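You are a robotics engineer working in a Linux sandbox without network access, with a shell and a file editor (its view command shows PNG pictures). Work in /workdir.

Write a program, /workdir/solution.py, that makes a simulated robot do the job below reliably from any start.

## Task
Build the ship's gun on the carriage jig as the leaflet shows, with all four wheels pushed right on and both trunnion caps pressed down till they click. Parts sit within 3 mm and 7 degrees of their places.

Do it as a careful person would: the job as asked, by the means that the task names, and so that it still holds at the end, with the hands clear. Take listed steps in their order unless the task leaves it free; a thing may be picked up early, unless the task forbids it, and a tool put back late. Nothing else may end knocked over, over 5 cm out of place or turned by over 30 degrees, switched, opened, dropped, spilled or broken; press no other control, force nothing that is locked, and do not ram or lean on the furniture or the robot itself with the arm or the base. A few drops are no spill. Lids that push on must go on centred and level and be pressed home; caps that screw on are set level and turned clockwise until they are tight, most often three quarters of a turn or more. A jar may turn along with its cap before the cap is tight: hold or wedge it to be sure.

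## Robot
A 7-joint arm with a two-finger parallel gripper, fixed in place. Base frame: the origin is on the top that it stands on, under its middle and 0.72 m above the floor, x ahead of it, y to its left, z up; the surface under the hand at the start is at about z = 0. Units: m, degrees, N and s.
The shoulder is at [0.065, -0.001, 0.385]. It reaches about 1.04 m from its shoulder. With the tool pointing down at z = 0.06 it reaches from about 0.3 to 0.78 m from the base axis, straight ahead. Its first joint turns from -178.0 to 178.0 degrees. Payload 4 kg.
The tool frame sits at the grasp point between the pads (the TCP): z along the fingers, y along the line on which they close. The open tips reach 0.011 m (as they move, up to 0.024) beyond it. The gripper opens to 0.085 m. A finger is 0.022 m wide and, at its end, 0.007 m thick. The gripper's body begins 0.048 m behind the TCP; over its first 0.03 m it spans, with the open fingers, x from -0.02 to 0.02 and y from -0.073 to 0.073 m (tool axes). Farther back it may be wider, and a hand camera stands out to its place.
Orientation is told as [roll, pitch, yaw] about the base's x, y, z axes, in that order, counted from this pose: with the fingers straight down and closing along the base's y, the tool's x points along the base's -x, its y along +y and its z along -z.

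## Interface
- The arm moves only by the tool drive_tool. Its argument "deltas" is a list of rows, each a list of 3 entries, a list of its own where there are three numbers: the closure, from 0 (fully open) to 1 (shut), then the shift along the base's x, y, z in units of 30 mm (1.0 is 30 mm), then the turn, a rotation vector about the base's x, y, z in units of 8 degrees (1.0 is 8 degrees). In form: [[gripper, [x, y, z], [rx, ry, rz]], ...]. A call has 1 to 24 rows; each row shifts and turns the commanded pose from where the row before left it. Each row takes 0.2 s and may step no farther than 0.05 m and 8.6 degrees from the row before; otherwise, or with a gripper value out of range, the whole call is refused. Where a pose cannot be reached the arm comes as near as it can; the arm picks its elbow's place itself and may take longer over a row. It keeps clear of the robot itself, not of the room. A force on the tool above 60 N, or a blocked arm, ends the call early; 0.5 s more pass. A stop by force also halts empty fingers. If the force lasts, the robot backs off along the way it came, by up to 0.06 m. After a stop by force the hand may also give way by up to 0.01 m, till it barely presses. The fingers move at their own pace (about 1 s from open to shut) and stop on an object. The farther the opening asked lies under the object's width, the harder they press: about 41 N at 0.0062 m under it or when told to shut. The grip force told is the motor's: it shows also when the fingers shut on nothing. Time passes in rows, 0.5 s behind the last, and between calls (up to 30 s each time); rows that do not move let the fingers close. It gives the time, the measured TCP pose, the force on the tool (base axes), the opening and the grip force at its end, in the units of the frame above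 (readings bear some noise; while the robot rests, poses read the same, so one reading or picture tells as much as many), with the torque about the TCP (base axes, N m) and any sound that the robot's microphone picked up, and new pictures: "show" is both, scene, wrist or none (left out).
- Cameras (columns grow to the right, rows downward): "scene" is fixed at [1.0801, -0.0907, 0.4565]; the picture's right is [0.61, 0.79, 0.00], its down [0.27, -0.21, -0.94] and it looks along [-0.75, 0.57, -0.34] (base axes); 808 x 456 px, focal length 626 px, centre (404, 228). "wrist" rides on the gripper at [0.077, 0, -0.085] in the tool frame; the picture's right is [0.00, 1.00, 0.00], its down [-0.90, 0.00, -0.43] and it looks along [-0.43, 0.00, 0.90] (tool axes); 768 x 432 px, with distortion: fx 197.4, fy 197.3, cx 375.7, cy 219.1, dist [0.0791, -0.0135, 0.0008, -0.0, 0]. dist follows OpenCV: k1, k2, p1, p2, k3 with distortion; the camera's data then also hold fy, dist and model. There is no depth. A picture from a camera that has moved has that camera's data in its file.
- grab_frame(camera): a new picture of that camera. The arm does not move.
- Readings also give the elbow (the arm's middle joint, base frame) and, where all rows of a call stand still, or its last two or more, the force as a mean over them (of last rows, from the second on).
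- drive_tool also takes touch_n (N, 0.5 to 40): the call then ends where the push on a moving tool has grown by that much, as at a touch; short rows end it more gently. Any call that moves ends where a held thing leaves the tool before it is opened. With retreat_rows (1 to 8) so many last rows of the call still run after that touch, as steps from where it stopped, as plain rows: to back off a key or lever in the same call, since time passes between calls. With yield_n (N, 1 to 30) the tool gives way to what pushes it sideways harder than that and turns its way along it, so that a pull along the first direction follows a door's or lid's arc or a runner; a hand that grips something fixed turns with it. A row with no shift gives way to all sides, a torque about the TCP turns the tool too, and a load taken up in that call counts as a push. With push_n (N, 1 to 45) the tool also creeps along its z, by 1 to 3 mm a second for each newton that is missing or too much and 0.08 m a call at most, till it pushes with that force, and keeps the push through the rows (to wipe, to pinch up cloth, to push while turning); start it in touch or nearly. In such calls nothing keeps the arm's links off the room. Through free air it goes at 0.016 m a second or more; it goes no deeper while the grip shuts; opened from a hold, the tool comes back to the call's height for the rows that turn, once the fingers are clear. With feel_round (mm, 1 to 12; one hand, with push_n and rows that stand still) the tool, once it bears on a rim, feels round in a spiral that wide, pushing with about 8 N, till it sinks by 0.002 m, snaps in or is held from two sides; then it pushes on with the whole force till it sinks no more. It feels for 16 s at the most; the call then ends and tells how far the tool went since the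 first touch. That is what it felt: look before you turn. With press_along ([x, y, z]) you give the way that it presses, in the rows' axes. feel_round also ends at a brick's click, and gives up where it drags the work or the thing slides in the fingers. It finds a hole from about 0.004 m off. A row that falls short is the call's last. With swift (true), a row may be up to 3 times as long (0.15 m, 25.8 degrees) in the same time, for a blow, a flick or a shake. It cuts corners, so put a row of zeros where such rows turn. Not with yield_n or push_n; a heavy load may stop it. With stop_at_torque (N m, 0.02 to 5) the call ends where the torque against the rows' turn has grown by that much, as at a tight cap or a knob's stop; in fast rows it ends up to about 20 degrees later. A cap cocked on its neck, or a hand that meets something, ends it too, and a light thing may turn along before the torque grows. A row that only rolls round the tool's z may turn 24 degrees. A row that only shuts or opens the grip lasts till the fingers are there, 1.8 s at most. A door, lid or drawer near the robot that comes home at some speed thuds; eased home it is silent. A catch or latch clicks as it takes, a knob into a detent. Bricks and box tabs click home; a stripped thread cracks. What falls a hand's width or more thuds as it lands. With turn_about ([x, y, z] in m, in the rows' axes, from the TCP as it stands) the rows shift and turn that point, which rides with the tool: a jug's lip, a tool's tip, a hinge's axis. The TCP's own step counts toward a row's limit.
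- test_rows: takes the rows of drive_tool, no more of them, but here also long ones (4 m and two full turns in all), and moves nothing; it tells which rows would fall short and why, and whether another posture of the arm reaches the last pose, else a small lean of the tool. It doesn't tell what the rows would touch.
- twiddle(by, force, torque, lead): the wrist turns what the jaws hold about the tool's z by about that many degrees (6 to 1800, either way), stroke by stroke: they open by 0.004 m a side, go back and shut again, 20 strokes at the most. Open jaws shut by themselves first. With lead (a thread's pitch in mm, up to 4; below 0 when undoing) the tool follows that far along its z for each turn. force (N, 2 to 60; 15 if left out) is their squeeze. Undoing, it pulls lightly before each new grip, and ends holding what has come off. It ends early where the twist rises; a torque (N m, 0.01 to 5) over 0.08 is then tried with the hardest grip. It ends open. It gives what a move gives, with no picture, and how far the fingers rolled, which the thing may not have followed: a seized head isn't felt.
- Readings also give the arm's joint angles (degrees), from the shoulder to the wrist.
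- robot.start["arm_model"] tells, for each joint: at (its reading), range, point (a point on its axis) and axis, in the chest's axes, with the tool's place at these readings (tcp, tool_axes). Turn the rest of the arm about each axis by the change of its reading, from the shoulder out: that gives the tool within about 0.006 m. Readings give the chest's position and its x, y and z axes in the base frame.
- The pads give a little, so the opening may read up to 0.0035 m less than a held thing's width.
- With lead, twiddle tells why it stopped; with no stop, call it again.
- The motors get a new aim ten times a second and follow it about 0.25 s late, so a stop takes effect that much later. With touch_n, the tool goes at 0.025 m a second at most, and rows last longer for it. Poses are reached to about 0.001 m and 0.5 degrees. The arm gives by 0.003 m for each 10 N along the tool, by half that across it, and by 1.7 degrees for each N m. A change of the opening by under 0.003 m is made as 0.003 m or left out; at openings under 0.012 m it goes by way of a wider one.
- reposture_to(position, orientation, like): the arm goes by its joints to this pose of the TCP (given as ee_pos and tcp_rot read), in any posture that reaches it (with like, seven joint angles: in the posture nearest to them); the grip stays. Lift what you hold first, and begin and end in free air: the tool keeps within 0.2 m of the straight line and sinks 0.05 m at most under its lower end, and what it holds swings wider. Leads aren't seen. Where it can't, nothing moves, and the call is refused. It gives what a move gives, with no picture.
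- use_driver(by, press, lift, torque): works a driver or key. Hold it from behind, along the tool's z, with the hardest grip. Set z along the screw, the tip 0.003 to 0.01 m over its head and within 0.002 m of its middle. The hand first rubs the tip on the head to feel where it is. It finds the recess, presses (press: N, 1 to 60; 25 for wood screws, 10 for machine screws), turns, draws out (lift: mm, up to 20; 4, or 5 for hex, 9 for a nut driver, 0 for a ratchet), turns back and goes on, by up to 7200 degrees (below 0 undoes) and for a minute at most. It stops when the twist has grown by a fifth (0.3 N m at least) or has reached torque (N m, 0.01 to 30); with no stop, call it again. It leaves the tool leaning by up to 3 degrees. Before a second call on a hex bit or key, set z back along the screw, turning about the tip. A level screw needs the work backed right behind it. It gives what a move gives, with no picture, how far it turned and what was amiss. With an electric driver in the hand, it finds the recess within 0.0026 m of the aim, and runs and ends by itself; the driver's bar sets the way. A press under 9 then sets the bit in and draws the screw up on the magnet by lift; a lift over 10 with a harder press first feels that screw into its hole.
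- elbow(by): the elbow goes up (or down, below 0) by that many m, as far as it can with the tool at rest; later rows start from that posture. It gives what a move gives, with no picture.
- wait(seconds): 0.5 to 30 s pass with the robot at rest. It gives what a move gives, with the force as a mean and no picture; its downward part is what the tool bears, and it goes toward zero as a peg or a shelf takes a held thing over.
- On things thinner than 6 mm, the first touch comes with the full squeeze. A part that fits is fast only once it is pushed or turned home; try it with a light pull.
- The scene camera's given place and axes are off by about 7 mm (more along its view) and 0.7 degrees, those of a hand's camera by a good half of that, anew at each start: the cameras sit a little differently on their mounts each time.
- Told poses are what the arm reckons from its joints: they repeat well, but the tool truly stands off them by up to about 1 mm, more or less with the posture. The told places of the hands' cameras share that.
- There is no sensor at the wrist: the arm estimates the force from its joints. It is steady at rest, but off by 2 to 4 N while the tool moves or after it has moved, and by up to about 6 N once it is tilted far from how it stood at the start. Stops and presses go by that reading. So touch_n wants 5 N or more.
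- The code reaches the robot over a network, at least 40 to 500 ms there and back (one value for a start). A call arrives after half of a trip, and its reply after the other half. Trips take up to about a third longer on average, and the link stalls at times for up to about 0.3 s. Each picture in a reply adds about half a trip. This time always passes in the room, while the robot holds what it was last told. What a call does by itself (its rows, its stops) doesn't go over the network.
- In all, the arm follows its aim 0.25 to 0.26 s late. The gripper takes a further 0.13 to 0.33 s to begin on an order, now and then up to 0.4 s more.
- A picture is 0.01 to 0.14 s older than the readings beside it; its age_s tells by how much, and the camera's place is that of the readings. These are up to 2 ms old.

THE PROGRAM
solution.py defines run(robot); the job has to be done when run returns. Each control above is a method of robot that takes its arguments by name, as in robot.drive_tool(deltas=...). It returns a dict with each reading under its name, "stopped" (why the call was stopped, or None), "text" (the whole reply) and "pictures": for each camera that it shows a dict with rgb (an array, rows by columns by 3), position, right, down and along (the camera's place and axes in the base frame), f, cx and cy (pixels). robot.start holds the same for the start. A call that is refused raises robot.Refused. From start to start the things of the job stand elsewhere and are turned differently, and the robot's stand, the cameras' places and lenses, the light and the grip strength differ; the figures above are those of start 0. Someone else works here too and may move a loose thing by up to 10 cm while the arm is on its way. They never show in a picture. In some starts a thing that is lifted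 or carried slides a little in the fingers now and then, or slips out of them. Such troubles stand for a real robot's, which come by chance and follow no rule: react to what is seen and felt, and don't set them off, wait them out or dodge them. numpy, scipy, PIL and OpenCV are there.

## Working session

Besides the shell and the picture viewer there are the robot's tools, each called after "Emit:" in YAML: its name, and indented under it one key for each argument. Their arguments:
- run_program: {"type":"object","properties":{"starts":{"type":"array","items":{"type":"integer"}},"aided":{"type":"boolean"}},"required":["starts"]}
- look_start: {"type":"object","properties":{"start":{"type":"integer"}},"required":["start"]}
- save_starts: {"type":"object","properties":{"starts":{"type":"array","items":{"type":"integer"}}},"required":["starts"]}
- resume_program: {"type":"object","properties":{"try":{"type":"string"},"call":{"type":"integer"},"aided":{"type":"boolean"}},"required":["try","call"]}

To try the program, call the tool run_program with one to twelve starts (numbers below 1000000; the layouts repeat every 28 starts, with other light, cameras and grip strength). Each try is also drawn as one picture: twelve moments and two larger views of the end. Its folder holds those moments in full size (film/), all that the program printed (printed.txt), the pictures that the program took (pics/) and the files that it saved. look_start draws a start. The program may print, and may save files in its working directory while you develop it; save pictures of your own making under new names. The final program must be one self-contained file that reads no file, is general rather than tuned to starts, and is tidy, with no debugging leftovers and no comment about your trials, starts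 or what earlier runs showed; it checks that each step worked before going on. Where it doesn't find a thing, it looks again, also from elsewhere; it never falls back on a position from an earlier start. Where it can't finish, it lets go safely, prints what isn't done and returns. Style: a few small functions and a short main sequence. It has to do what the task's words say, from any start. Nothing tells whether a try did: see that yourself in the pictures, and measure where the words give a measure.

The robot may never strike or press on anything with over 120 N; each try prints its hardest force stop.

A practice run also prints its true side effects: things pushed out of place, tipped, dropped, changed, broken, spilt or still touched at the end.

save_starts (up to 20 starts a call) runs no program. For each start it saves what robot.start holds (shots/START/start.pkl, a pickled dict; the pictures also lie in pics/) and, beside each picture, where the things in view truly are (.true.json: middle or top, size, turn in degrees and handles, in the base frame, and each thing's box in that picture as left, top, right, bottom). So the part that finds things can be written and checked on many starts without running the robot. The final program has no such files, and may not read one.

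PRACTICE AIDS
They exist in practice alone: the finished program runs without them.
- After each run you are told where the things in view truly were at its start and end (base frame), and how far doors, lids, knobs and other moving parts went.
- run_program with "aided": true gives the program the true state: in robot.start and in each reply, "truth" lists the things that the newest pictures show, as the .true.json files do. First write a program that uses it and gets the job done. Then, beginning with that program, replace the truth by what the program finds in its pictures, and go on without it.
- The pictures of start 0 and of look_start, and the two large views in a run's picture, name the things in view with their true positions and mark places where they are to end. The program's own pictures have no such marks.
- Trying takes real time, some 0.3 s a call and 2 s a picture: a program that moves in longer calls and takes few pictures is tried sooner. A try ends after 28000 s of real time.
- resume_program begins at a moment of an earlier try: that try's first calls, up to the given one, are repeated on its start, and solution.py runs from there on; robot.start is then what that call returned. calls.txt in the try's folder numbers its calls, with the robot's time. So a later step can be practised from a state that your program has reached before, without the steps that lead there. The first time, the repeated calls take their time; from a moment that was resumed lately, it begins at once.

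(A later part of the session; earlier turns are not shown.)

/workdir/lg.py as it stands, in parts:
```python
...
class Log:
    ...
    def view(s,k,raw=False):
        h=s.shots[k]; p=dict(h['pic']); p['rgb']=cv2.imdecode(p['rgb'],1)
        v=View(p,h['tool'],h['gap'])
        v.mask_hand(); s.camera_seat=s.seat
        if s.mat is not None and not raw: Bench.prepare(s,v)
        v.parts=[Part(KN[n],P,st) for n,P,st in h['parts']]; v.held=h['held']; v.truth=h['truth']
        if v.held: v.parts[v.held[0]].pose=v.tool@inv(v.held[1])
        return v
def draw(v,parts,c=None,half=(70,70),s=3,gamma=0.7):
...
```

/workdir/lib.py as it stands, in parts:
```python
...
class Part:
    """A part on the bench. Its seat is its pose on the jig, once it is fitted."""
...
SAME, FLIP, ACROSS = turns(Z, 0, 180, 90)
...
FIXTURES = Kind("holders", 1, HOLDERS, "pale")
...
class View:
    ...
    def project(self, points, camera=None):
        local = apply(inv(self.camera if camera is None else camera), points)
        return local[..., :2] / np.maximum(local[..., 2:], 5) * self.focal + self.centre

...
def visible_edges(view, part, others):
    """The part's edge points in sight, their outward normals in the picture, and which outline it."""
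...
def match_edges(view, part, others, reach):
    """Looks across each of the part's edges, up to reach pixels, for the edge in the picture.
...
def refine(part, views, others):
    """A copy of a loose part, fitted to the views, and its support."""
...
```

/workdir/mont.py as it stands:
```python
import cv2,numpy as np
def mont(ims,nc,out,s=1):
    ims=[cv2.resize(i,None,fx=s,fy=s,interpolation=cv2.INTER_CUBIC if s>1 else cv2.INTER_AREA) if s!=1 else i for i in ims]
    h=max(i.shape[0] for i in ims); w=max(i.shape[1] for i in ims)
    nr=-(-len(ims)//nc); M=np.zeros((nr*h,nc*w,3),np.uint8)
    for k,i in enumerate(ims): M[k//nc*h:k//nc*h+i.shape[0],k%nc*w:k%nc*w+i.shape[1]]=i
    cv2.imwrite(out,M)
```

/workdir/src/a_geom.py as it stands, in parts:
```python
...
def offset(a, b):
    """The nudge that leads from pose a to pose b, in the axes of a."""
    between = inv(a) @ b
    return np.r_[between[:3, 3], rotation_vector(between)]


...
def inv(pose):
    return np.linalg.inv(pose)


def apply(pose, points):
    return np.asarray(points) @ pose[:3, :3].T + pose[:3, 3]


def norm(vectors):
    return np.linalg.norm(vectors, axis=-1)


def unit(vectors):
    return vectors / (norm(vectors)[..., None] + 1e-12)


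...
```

Emit:
run_program:
  starts: [26]
  aided: true

```text
start 26: the program ran to its end; ended at 354 s after 154 calls; force stops 0; side effects: none; picture: runs/014_start26/film.png
truly, at the start (base frame, m): axletree middle [0.431, 0.227, 0.019], turned -126.0 degrees; carriage cheek middle [0.23, 0.184, 0.036], turned 90.0 degrees; axletree middle [0.449, 0.419, 0.019], turned -100.0 degrees; carriage cheek middle [0.285, 0.184, 0.036], turned 90.0 degrees; carriage wheel middle [0.38, 0.54, 0.024], turned 90.0 degrees; carriage wheel middle [0.329, 0.657, 0.024], turned 40.0 degrees; carriage wheel middle [0.466, 0.547, 0.024], turned -47.0 degrees; carriage wheel middle [0.435, 0.602, 0.024], turned 90.0 degrees; quoin middle [0.332, 0.091, 0.021], turned -81.0 degrees; gun barrel middle [0.26, 0.623, 0.028], turned 90.0 degrees; trunnion cap middle [0.38, 0.675, 0.021], turned 90.0 degrees; trunnion cap middle [0.435, 0.675, 0.021], turned 90.0 degrees
truly, at the end (base frame, m): axletree middle [0.431, 0.227, 0.019], turned -126.0 degrees; carriage cheek middle [0.23, 0.184, 0.036], turned 90.0 degrees; axletree middle [0.449, 0.419, 0.019], turned -100.0 degrees; carriage cheek middle [0.285, 0.184, 0.036], turned 90.0 degrees; carriage wheel middle [0.38, 0.54, 0.024], turned 90.0 degrees; carriage wheel middle [0.329, 0.657, 0.024], turned 40.0 degrees; carriage wheel middle [0.466, 0.547, 0.024], turned -47.0 degrees; carriage wheel middle [0.435, 0.602, 0.024], turned 90.0 degrees; quoin middle [0.332, 0.091, 0.021], turned -81.0 degrees; gun barrel middle [0.26, 0.623, 0.028], turned 90.0 degrees; trunnion cap middle [0.38, 0.675, 0.021], turned 90.0 degrees; trunnion cap middle [0.435, 0.675, 0.021], turned 90.0 degrees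; gun carriage board middle [0.34, 0.4, 0.014], turned 90.0 degrees; carriage jig middle [0.305, 0.4, 0.027], turned 90.0 degrees; stern lantern leaflet middle [0.271, 0.62, -0.187], turned 90.0 degrees; gun carriage leaflet middle [0.015, 0.466, 0.133], turned 93.0 degrees
 47 p22  jig 0 11 22 [ 0.2 -0.6 -0.6  0.1  0.1 -0.0]
 62 p29  cheek 2 22 29 [-0.5 -0.9 -0.3  0.2  0.0 -0.0]
 84 p40  barrel 3 29 40 [ 0.0 -0.8 -0.4  0.1  0.2 -0.0]
 99 p47  quoin 4 40 47 [-0.1 -1.0 -0.2  0.2  0.0 -0.0]
112 p53  trunnion cap 6 47 53 [-0.2 -1.0  0.0  0.1  0.1  0.1]
132 p62  axletree 8 53 62 [ 0.4 -1.2 -0.4  0.2  0.1 -0.0]
154 p73  wheel 9 62 73 [ 0.6 -0.9 -0.4  0.1  0.1  0.0]
real 248 cpu 34 calls 154 pics 73
```

```bash
cd /workdir && export OMP_NUM_THREADS=1 OPENBLAS_NUM_THREADS=1 && cat > dims.py <<'E'
from lg import *
np.set_printoptions(precision=2,suppress=True,linewidth=200)
def dims(views,part,others,groups,free=(3,3,.01,.01,.01,3),bias=0.3,reach=2):
    """groups: dict name -> f(points)->(n,3) displacement per unit"""
    rows=[];y=[];w=[]
    names=list(groups)
    for v in views:
        pts,px,n,wt,d=match_edges(v,part,others,reach)
        if len(pts)==0: continue
        _,p0,_,out=visible_edges(v,part,others)
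        def sens(D): return ((v.project(apply(part.pose,pts+0.01*D))-p0)*n).sum(1)/0.01
        J=[sens(np.tile(e,(len(pts),1))) for e in np.eye(3)]+[sens(np.radians(np.cross(e,pts))) for e in np.eye(3)]+[out*1.0]+[sens(groups[k](pts)) for k in names]
        rows.append(np.array(J).T); y.append(d); w.append(wt)
    A=np.vstack(rows); y=np.concatenate(y); w=np.concatenate(w)
    prior=np.diag(1/np.r_[free,bias,[3]*len(names)])*0.3
    r=y
    for it in range(12):
        ww=np.sqrt(w/(1+(r/(0.6 if it<4 else 0.3))**2))
        M=np.vstack([A*ww[:,None],prior]); x=np.linalg.lstsq(M,np.r_[y*ww,np.zeros(len(prior))],rcond=None)[0]; r=y-A@x
    sd=np.sqrt(np.diag(np.linalg.inv(M.T@M)))*0.3
    print('pose',x[:6],'bias %.2f'%x[6],'res %.2f -> %.2f'%(np.median(abs(y[w>.3])),np.median(abs(r[w>.3]))))
    print('  ',' | '.join(f'{k} {a:+.2f}({s:.2f})' for k,a,s in zip(names,x[7:],sd[7:])))
def at(axis,val,sym=False,where=None,tol=0.03):
    e=np.eye(3)[axis]
    def f(p):
        m=(abs((abs(p[:,axis]) if sym else p[:,axis])-val)<tol)*1.0
        if where: m*=where(p)
        return (m*(np.sign(p[:,axis]) if sym else 1))[:,None]*e
    return f
def load(run,a,b,idx):
    L=Log(run); V=[L.view(k) for k in range(a,b)]; ps=V[0].parts; part=ps[idx]; oth=[Part(FIXTURES,L.board)]+[p for p in ps if p is not part]
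    part,sc=refine(part,V,oth); print(part.kind.name,offset(L.board,part.pose),sc)
    return L,V,part,oth
E
python3 - <<'E'
from dims import *
L,V,p,o=load('014',11,22,0); print(offset(SAME,L.seat),offset(SAME,L.board))
G={f'x{a}':at(0,a,True) for a in (75,62,52.4,51.2,36.8,35.6)}; G.update({f'y{a}':at(1,a,True) for a in (50,20)}); G.update({f'z{a}':at(2,a) for a in (0,10,28,33.8,35)})
dims(V,p,o,G); dims(V,p,o,G,bias=.001)
mont([draw(v,[p],p.middle,(110,75),2) for v in V[:9]],3,'v/a.png')
L,V,p,o=load('014',22,29,2)
G={f'x{a}':at(0,a) for a in (-63,-41,-25,-9,7,30.6,31.8,42.2,43.4,63)}; G.update({f'y{a}':at(1,a,True) for a in (4,)}); G.update({f'z{a}':at(2,a) for a in (0,5,16,23,31,39,38,47)})
dims(V,p,o,G,free=(.01,3,.01,.01,.01,3),reach=3)
mont([draw(v,[p],p.middle,(110,75),3) for v in V[:6]],2,'v/b.png')
E
```

```text
jig [-0.04 35.06 -0.    0.   -0.   -0.08] 0.4073186800608895
[ 2.56 -0.5   2.56 -0.04  0.19 -0.65] [339.45 399.71   9.     0.     0.    89.99]
pose [ 0.02 -0.07 -0.   -0.    0.    0.05] bias 0.03 res 0.45 -> 0.13
   x75 -0.48(0.02) | x62 +0.07(0.02) | x52.4 +0.00(3.00) | x51.2 +0.14(0.03) | x36.8 -0.11(0.05) | x35.6 -0.05(0.09) | y50 -0.52(0.02) | y20 +0.11(0.02) | z0 +1.11(0.32) | z10 -0.22(0.04) | z28 +0.04(0.05) | z33.8 -0.28(0.13) | z35 +0.18(0.03)
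pose [ 0.02 -0.07 -0.   -0.    0.    0.05] bias 0.00 res 0.45 -> 0.13
   x75 -0.47(0.01) | x62 +0.08(0.02) | x52.4 +0.00(3.00) | x51.2 +0.13(0.03) | x36.8 -0.10(0.04) | x35.6 -0.03(0.09) | y50 -0.50(0.01) | y20 +0.12(0.01) | z0 +1.07(0.31) | z10 -0.20(0.02) | z28 +0.06(0.05) | z33.8 -0.27(0.12) | z35 +0.20(0.02)
cheek [-216.03   54.64    0.     -0.      0.      0.06] 0.5650302360858064
pose [ 0.    0.4  -0.   -0.    0.01 -0.06] bias -0.10 res 0.44 -> 0.17
   x-63 +0.09(0.04) | x-41 -0.10(0.06) | x-25 -0.08(0.06) | x-9 +0.03(0.06) | x7 -0.01(0.06) | x30.6 +0.48(0.20) | x31.8 -0.15(0.06) | x42.2 +0.10(0.05) | x43.4 +0.00(3.00) | x63 -0.05(0.02) | y4 +0.67(0.02) | z0 +0.40(0.05) | z5 -0.14(0.06) | z16 +0.04(0.05) | z23 +0.01(0.06) | z31 +0.02(0.05) | z39 +0.05(0.05) | z38 -0.21(0.07) | z47 -0.05(0.03)
```

View /workdir/v/b.png

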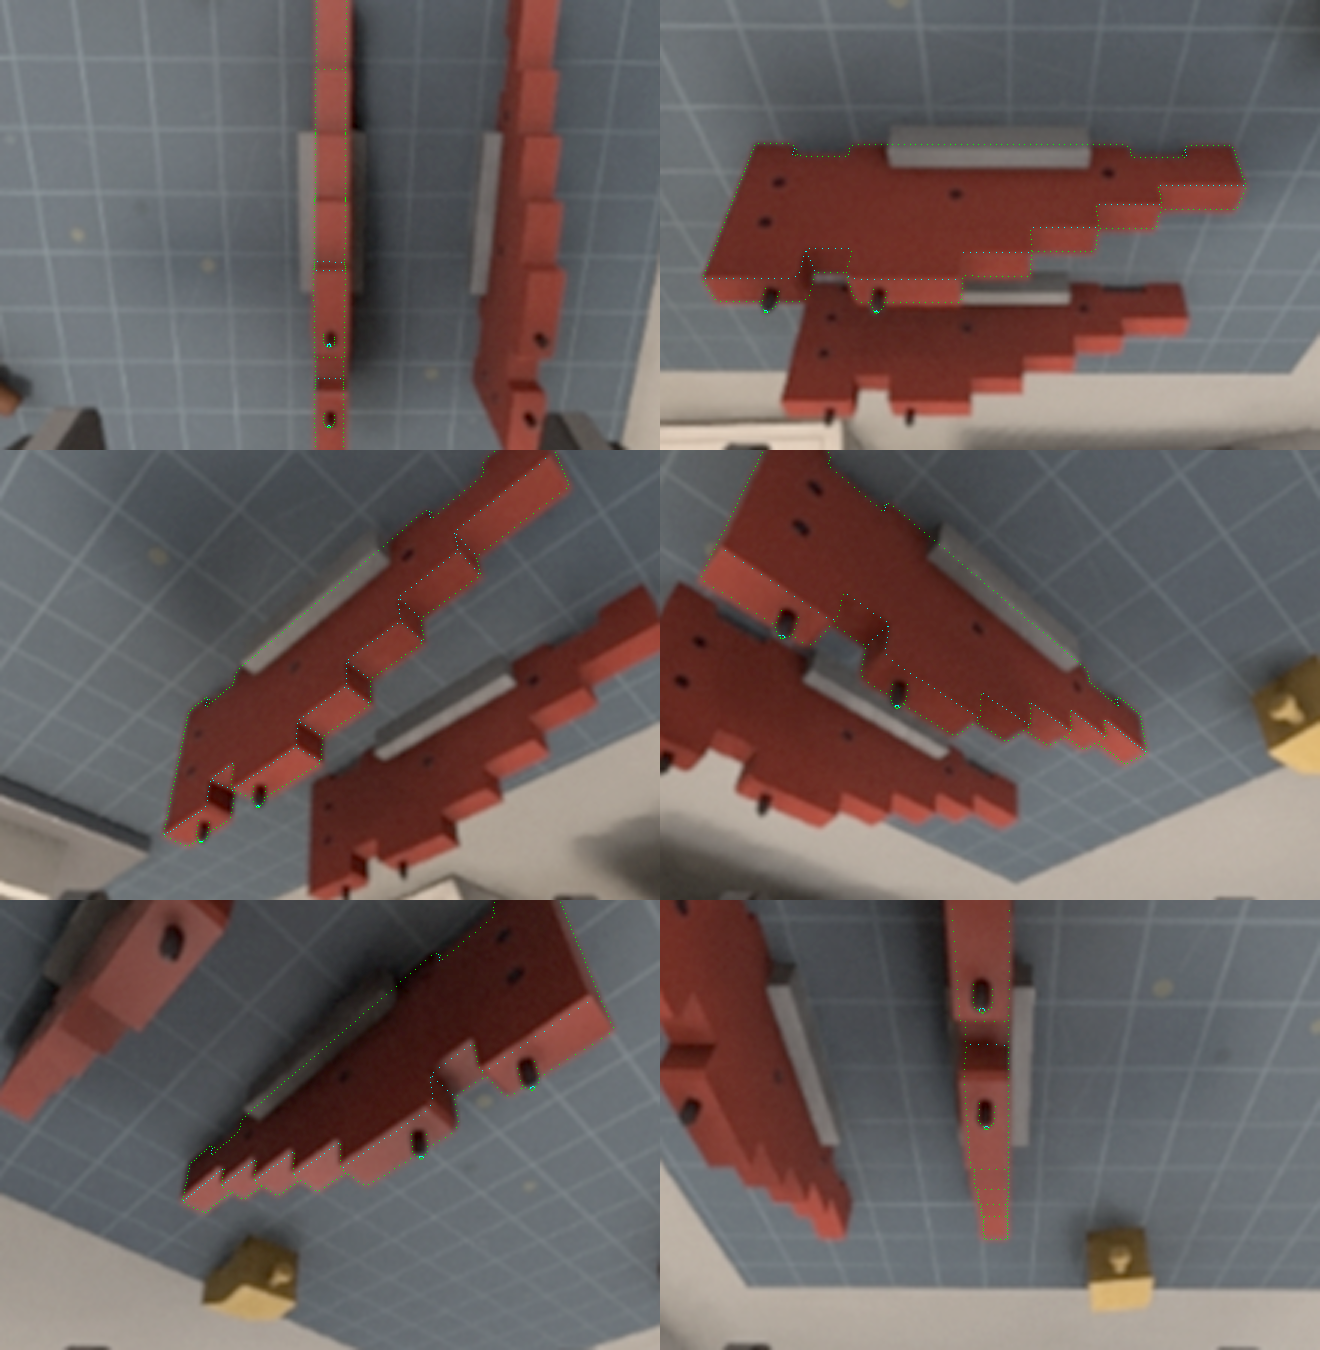

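```bash
cd /workdir && export OMP_NUM_THREADS=1 OPENBLAS_NUM_THREADS=1 && python3 - <<'E'
from dims import *
def radial(axis,r0,r1,where=None,c=(0,0,0)):
    def f(p):
        q=p-np.array(c); q=q*(1-np.eye(3)[axis]); r=norm(q); m=((r>r0)&(r<r1))*1.0
        if where: m*=where(p)
        return unit(q)*m[:,None]
    return f
L,V,p,o=load('014',53,62,8)
body=lambda p:abs(p[:,1])<30.01
G={'x7':at(0,7,True)}; G.update({f'y{a}':at(1,a,True) for a in (30,25.5,24.3,15.7,14.5,20.2,21.4,45)}); G.update({f'z{a}':at(2,a,where=body) for a in (0,3,15,20)})
G['stub r']=radial(1,4,5,lambda p:(abs(p[:,1])>30.1)&(abs(p[:,1])<42.1),(0,0,10)); G['stub z']=lambda p:(abs(p[:,1])>30.1)[:,None]*Z; G['tip r']=radial(1,2.5,3,lambda p:(abs(p[:,1])>44.9),(0,0,10))
dims(V,p,o,G,bias=.1)
ims=[draw(v,[p],p.middle,(70,55),4) for v in V[:6]]
L,V,p,o=load('014',62,73,9)
G={'y5':at(1,5,True),'R':radial(1,15,16),'r':radial(1,4,5)}
dims(V,p,o,G,free=(3,3,1,.01,.01,3),bias=.1)
ims+=[draw(v,[p],p.middle,(47,37),6) for v in V[:6]]
mont([cv2.resize(i,(560,440)) for i in ims],3,'v/a.png')
L,V,p,o=load('014',47,53,6)
G={'x17':at(0,17,True),'y':at(1,4.5,True),'z0':at(2,0),'z5':at(2,5),'arch':radial(1,7.2,7.6,lambda p:p[:,2]>5.1,(0,0,2.3))}
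dims(V,p,o,G,bias=.1)
ims=[draw(v,[p],p.middle,(35,28),8) for v in V[:6]]
L,V,p,o=load('014',40,47,4)
G={'x-20':at(0,-20),'x20':at(0,20),'x-4':at(0,-4),'y':at(1,11,True),'z0':at(2,0),'z5':at(2,5),'z13':at(2,13),'z23':at(2,23),'n':at(0,7.2,True),'knob z':lambda p:(p[:,0]<-20.1)[:,None]*Z,'knob x':lambda p:(p[:,0]<-20.1)[:,None]*X,'knob r':radial(0,3,4.5,lambda p:p[:,0]<-20.1,(0,0,17))}
dims(V,p,o,G,bias=.1,free=(.01,3,.01,.01,.01,3))
ims+=[draw(v,[p],p.middle,(47,37),6) for v in V[:6]]
mont([cv2.resize(i,(560,440)) for i in ims],3,'v/b.png')
E
```

```text
axletree [-172.98  -91.     -0.     -0.      0.    -35.59] 0.6218338395650129
pose [-0.01 -0.01 -0.   -0.    0.   -0.01] bias 0.13 res 0.23 -> 0.16
   x7 -0.08(0.02) | y30 -0.16(0.03) | y25.5 +0.17(0.12) | y24.3 +0.69(0.04) | y15.7 -0.64(0.04) | y14.5 -0.35(0.11) | y20.2 +0.19(0.12) | y21.4 -0.02(0.43) | y45 -0.11(0.03) | z0 +0.23(0.06) | z3 +0.06(0.04) | z15 -0.18(0.04) | z20 -0.18(0.03) | stub r -0.21(0.03) | stub z +0.11(0.03) | tip r +0.10(0.04)
wheel [140.   -39.99  15.47   0.    -0.    -0.12] 0.6445086444100548
pose [-0.03 -0.01  0.05 -0.   -0.    0.05] bias 0.08 res 0.36 -> 0.14
   y5 +0.02(0.03) | R +0.35(0.04) | r -0.21(0.04)
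trunnion cap [274.99 -39.99   7.    -0.    -0.    -0.1 ] 0.7002860562490384
pose [-0.01 -0.02  0.   -0.   -0.   -0.01] bias -0.06 res 0.27 -> 0.14
   x17 +0.09(0.04) | y +0.21(0.04) | z0 +0.25(0.04) | z5 +0.04(0.04) | arch -0.28(0.04)
quoin [-314.01    7.04    0.     -0.      0.   -170.86] 0.7880780572702786
pose [-0.   -0.04 -0.   -0.   -0.   -0.07] bias -0.02 res 0.23 -> 0.17
   x-20 -0.09(0.04) | x20 +0.12(0.03) | x-4 -0.00(3.00) | y +0.16(0.03) | z0 +0.13(0.05) | z5 -0.33(0.08) | z13 -0.13(0.05) | z23 +0.05(0.04) | n -0.02(0.09) | knob z +0.08(0.07) | knob x -0.43(0.06) | knob r -0.28(0.06)
```

View /workdir/v/a.png

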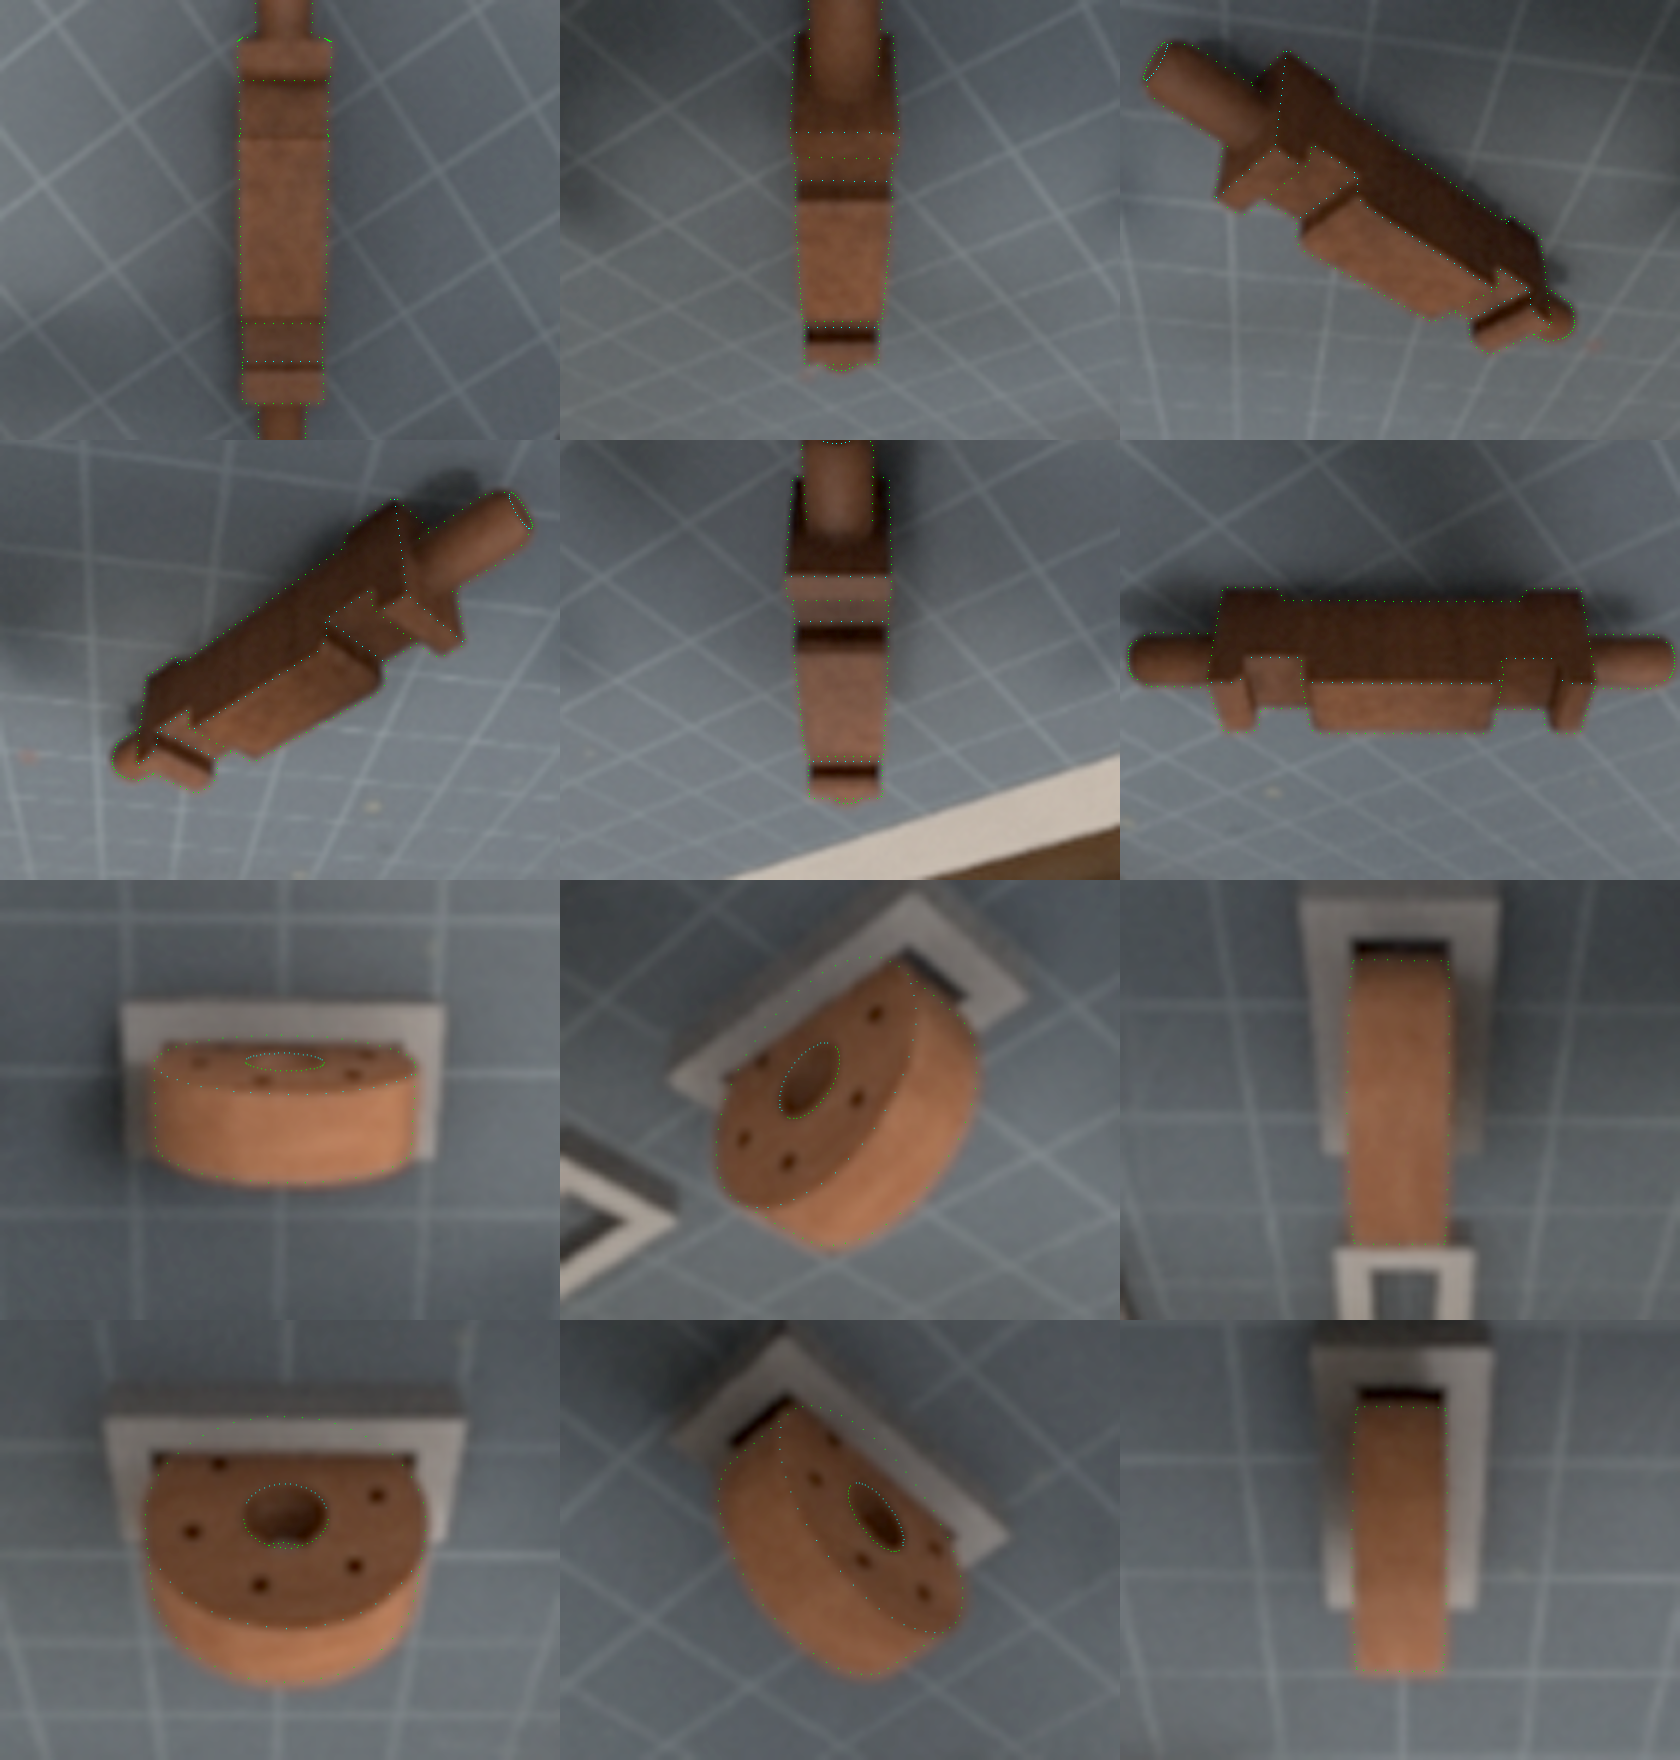

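View /workdir/v/b.png

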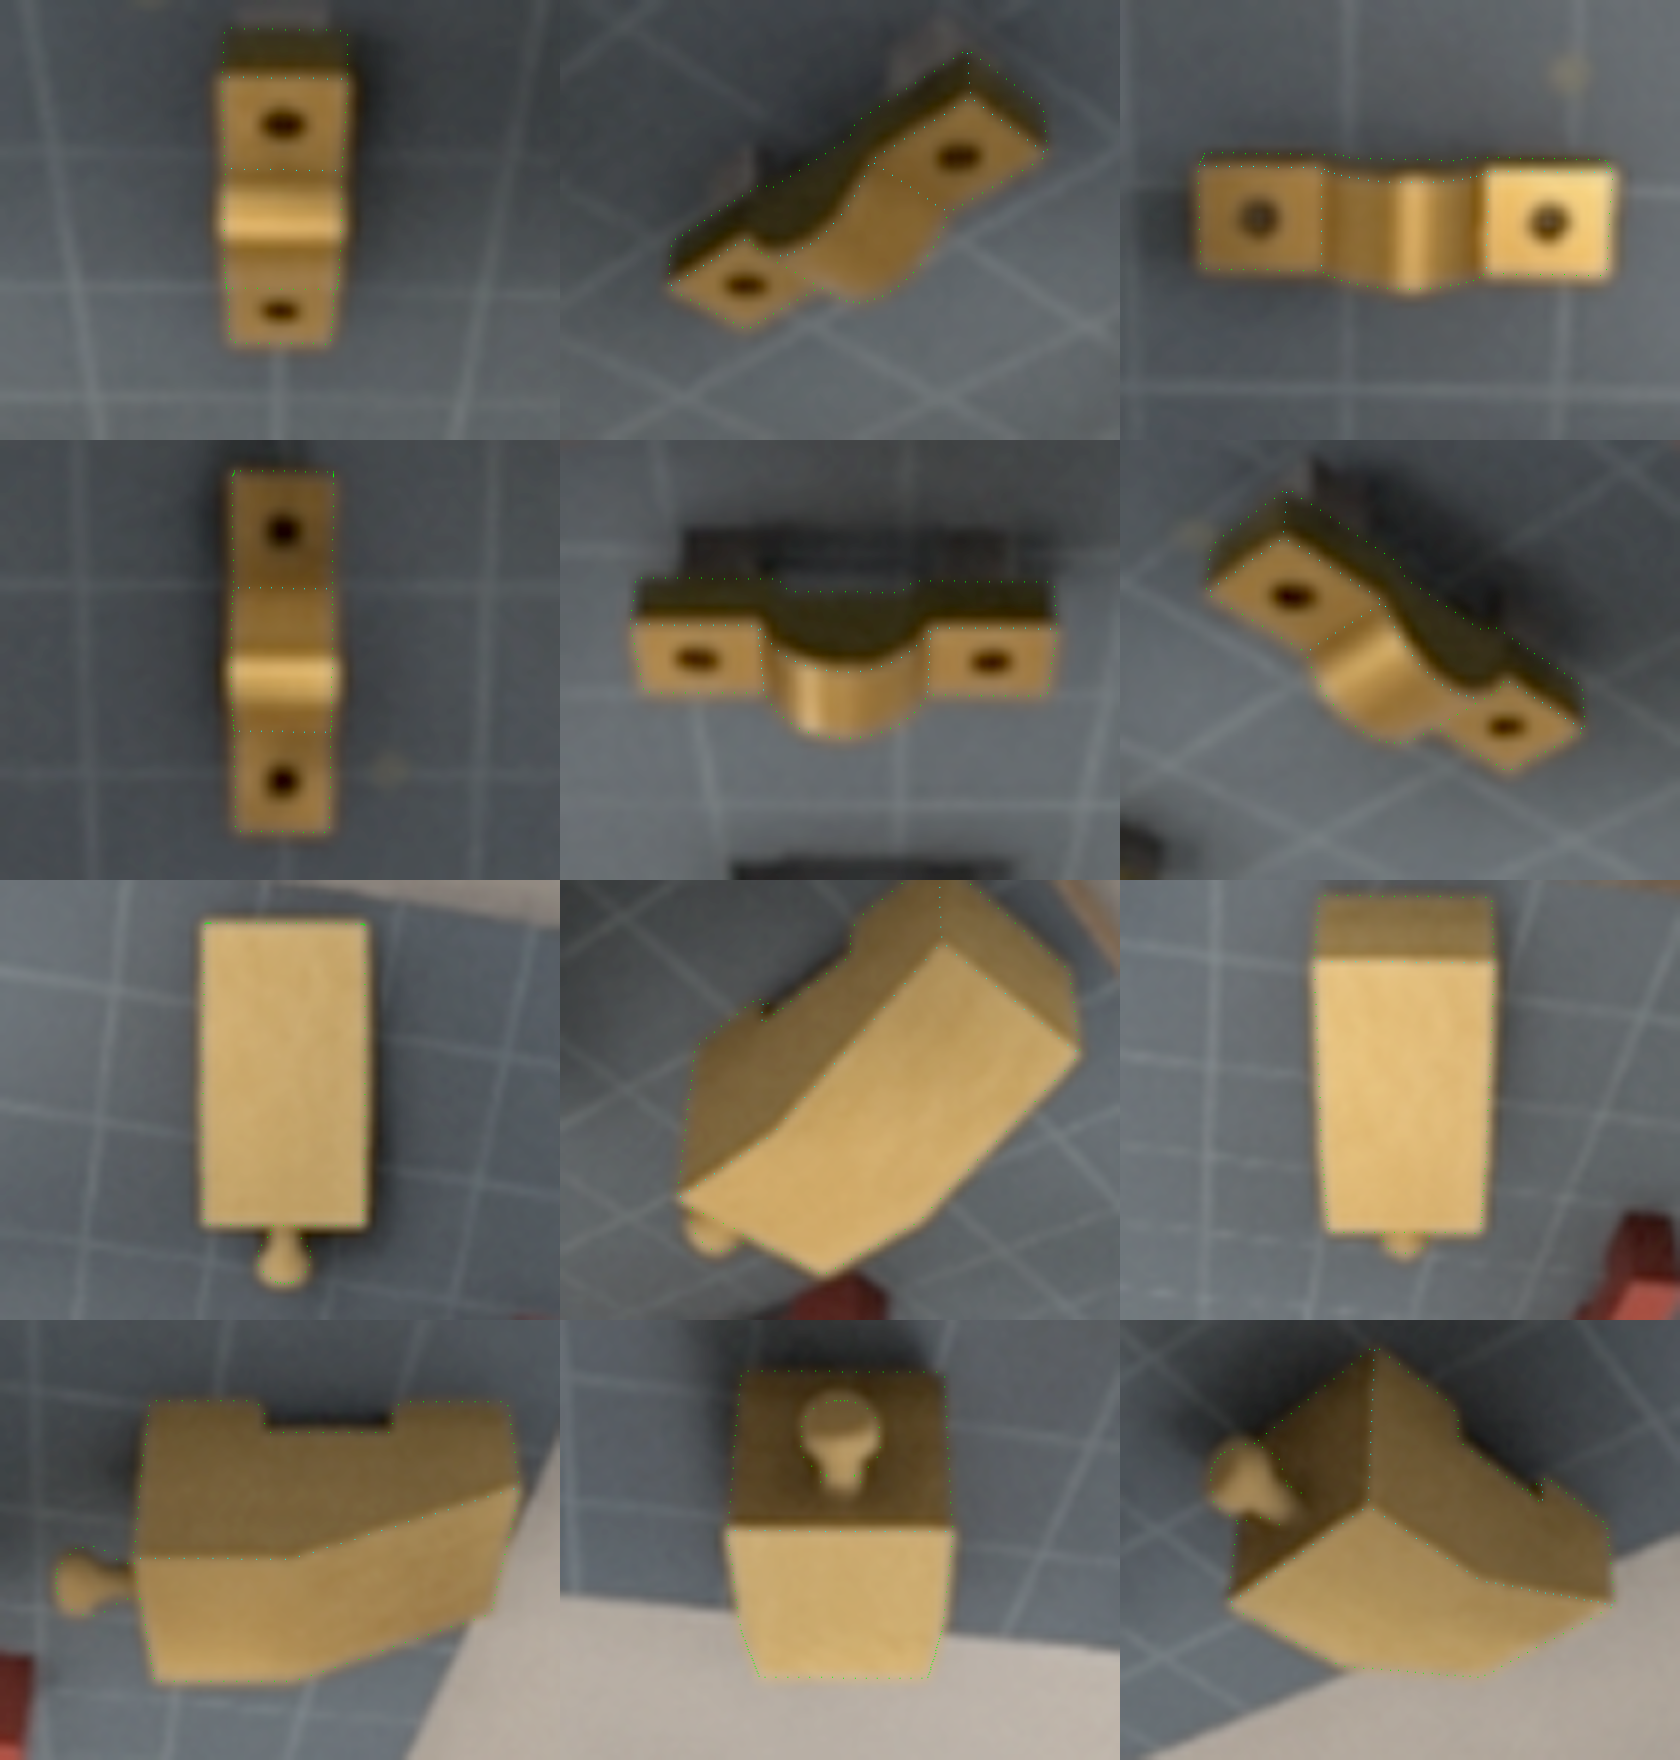

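```bash
cd /workdir && export OMP_NUM_THREADS=1 OPENBLAS_NUM_THREADS=1 && python3 - <<'E'
from dims import *
L,V,p,o=load('014',29,40,3)
knots=[-102,-97,-90,-86,-82,-62,-42,-15,11,40,70,76,87]
def rad(k):
    def f(q):
        w=np.interp(q[:,0],knots,np.eye(len(knots))[k]); r=q*[0,1,1]; m=norm(r)<15.2
        m&=~((abs(q[:,0])<5.1)&(abs(q[:,1])>12.5))
        return unit(r)*(w*m)[:,None]
    return f
G={f'r{a}':rad(k) for k,a in enumerate(knots)}
G['x87']=at(0,87); G['x-102']=lambda q:(q[:,0]<-91)[:,None]*X; G['x-86']=lambda q:((q[:,0]>-91)&(q[:,0]<-81))[:,None]*X; G['y24']=at(1,24,True)
tr=lambda q:((abs(q[:,0])<5.1)&(abs(q[:,1])>12.5))[:,None]
G['tr r']=lambda q:tr(q)*unit(q*[1,0,1]); G['tr z']=lambda q:tr(q)*Z
dims(V,p,o,G,free=(3,3,3,3,3,3),bias=.05)
mont([draw(v,[p],p.middle,(140,100),3,0.5) for v in V[:11:2]],2,'v/a.png')
E
```

```text
barrel [230.98  80.07  18.97  -2.92  -0.13   0.09] 0.42020345695501016
pose [-0.39 -0.04  0.07  0.5   0.16 -0.02] bias -0.07 res 0.47 -> 0.36
   r-102 -0.06(0.08) | r-97 -0.11(0.05) | r-90 -0.41(0.14) | r-86 -0.10(0.05) | r-82 -0.16(0.03) | r-62 -0.05(0.04) | r-42 +0.02(0.03) | r-15 +0.09(0.04) | r11 +0.17(0.04) | r40 -0.17(0.03) | r70 +0.07(0.03) | r76 +0.04(0.04) | r87 +0.31(0.04) | x87 +0.47(0.03) | x-102 +0.41(0.04) | x-86 +0.72(0.03) | y24 -0.23(0.03) | tr r +0.03(0.04) | tr z -0.19(0.06)
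```

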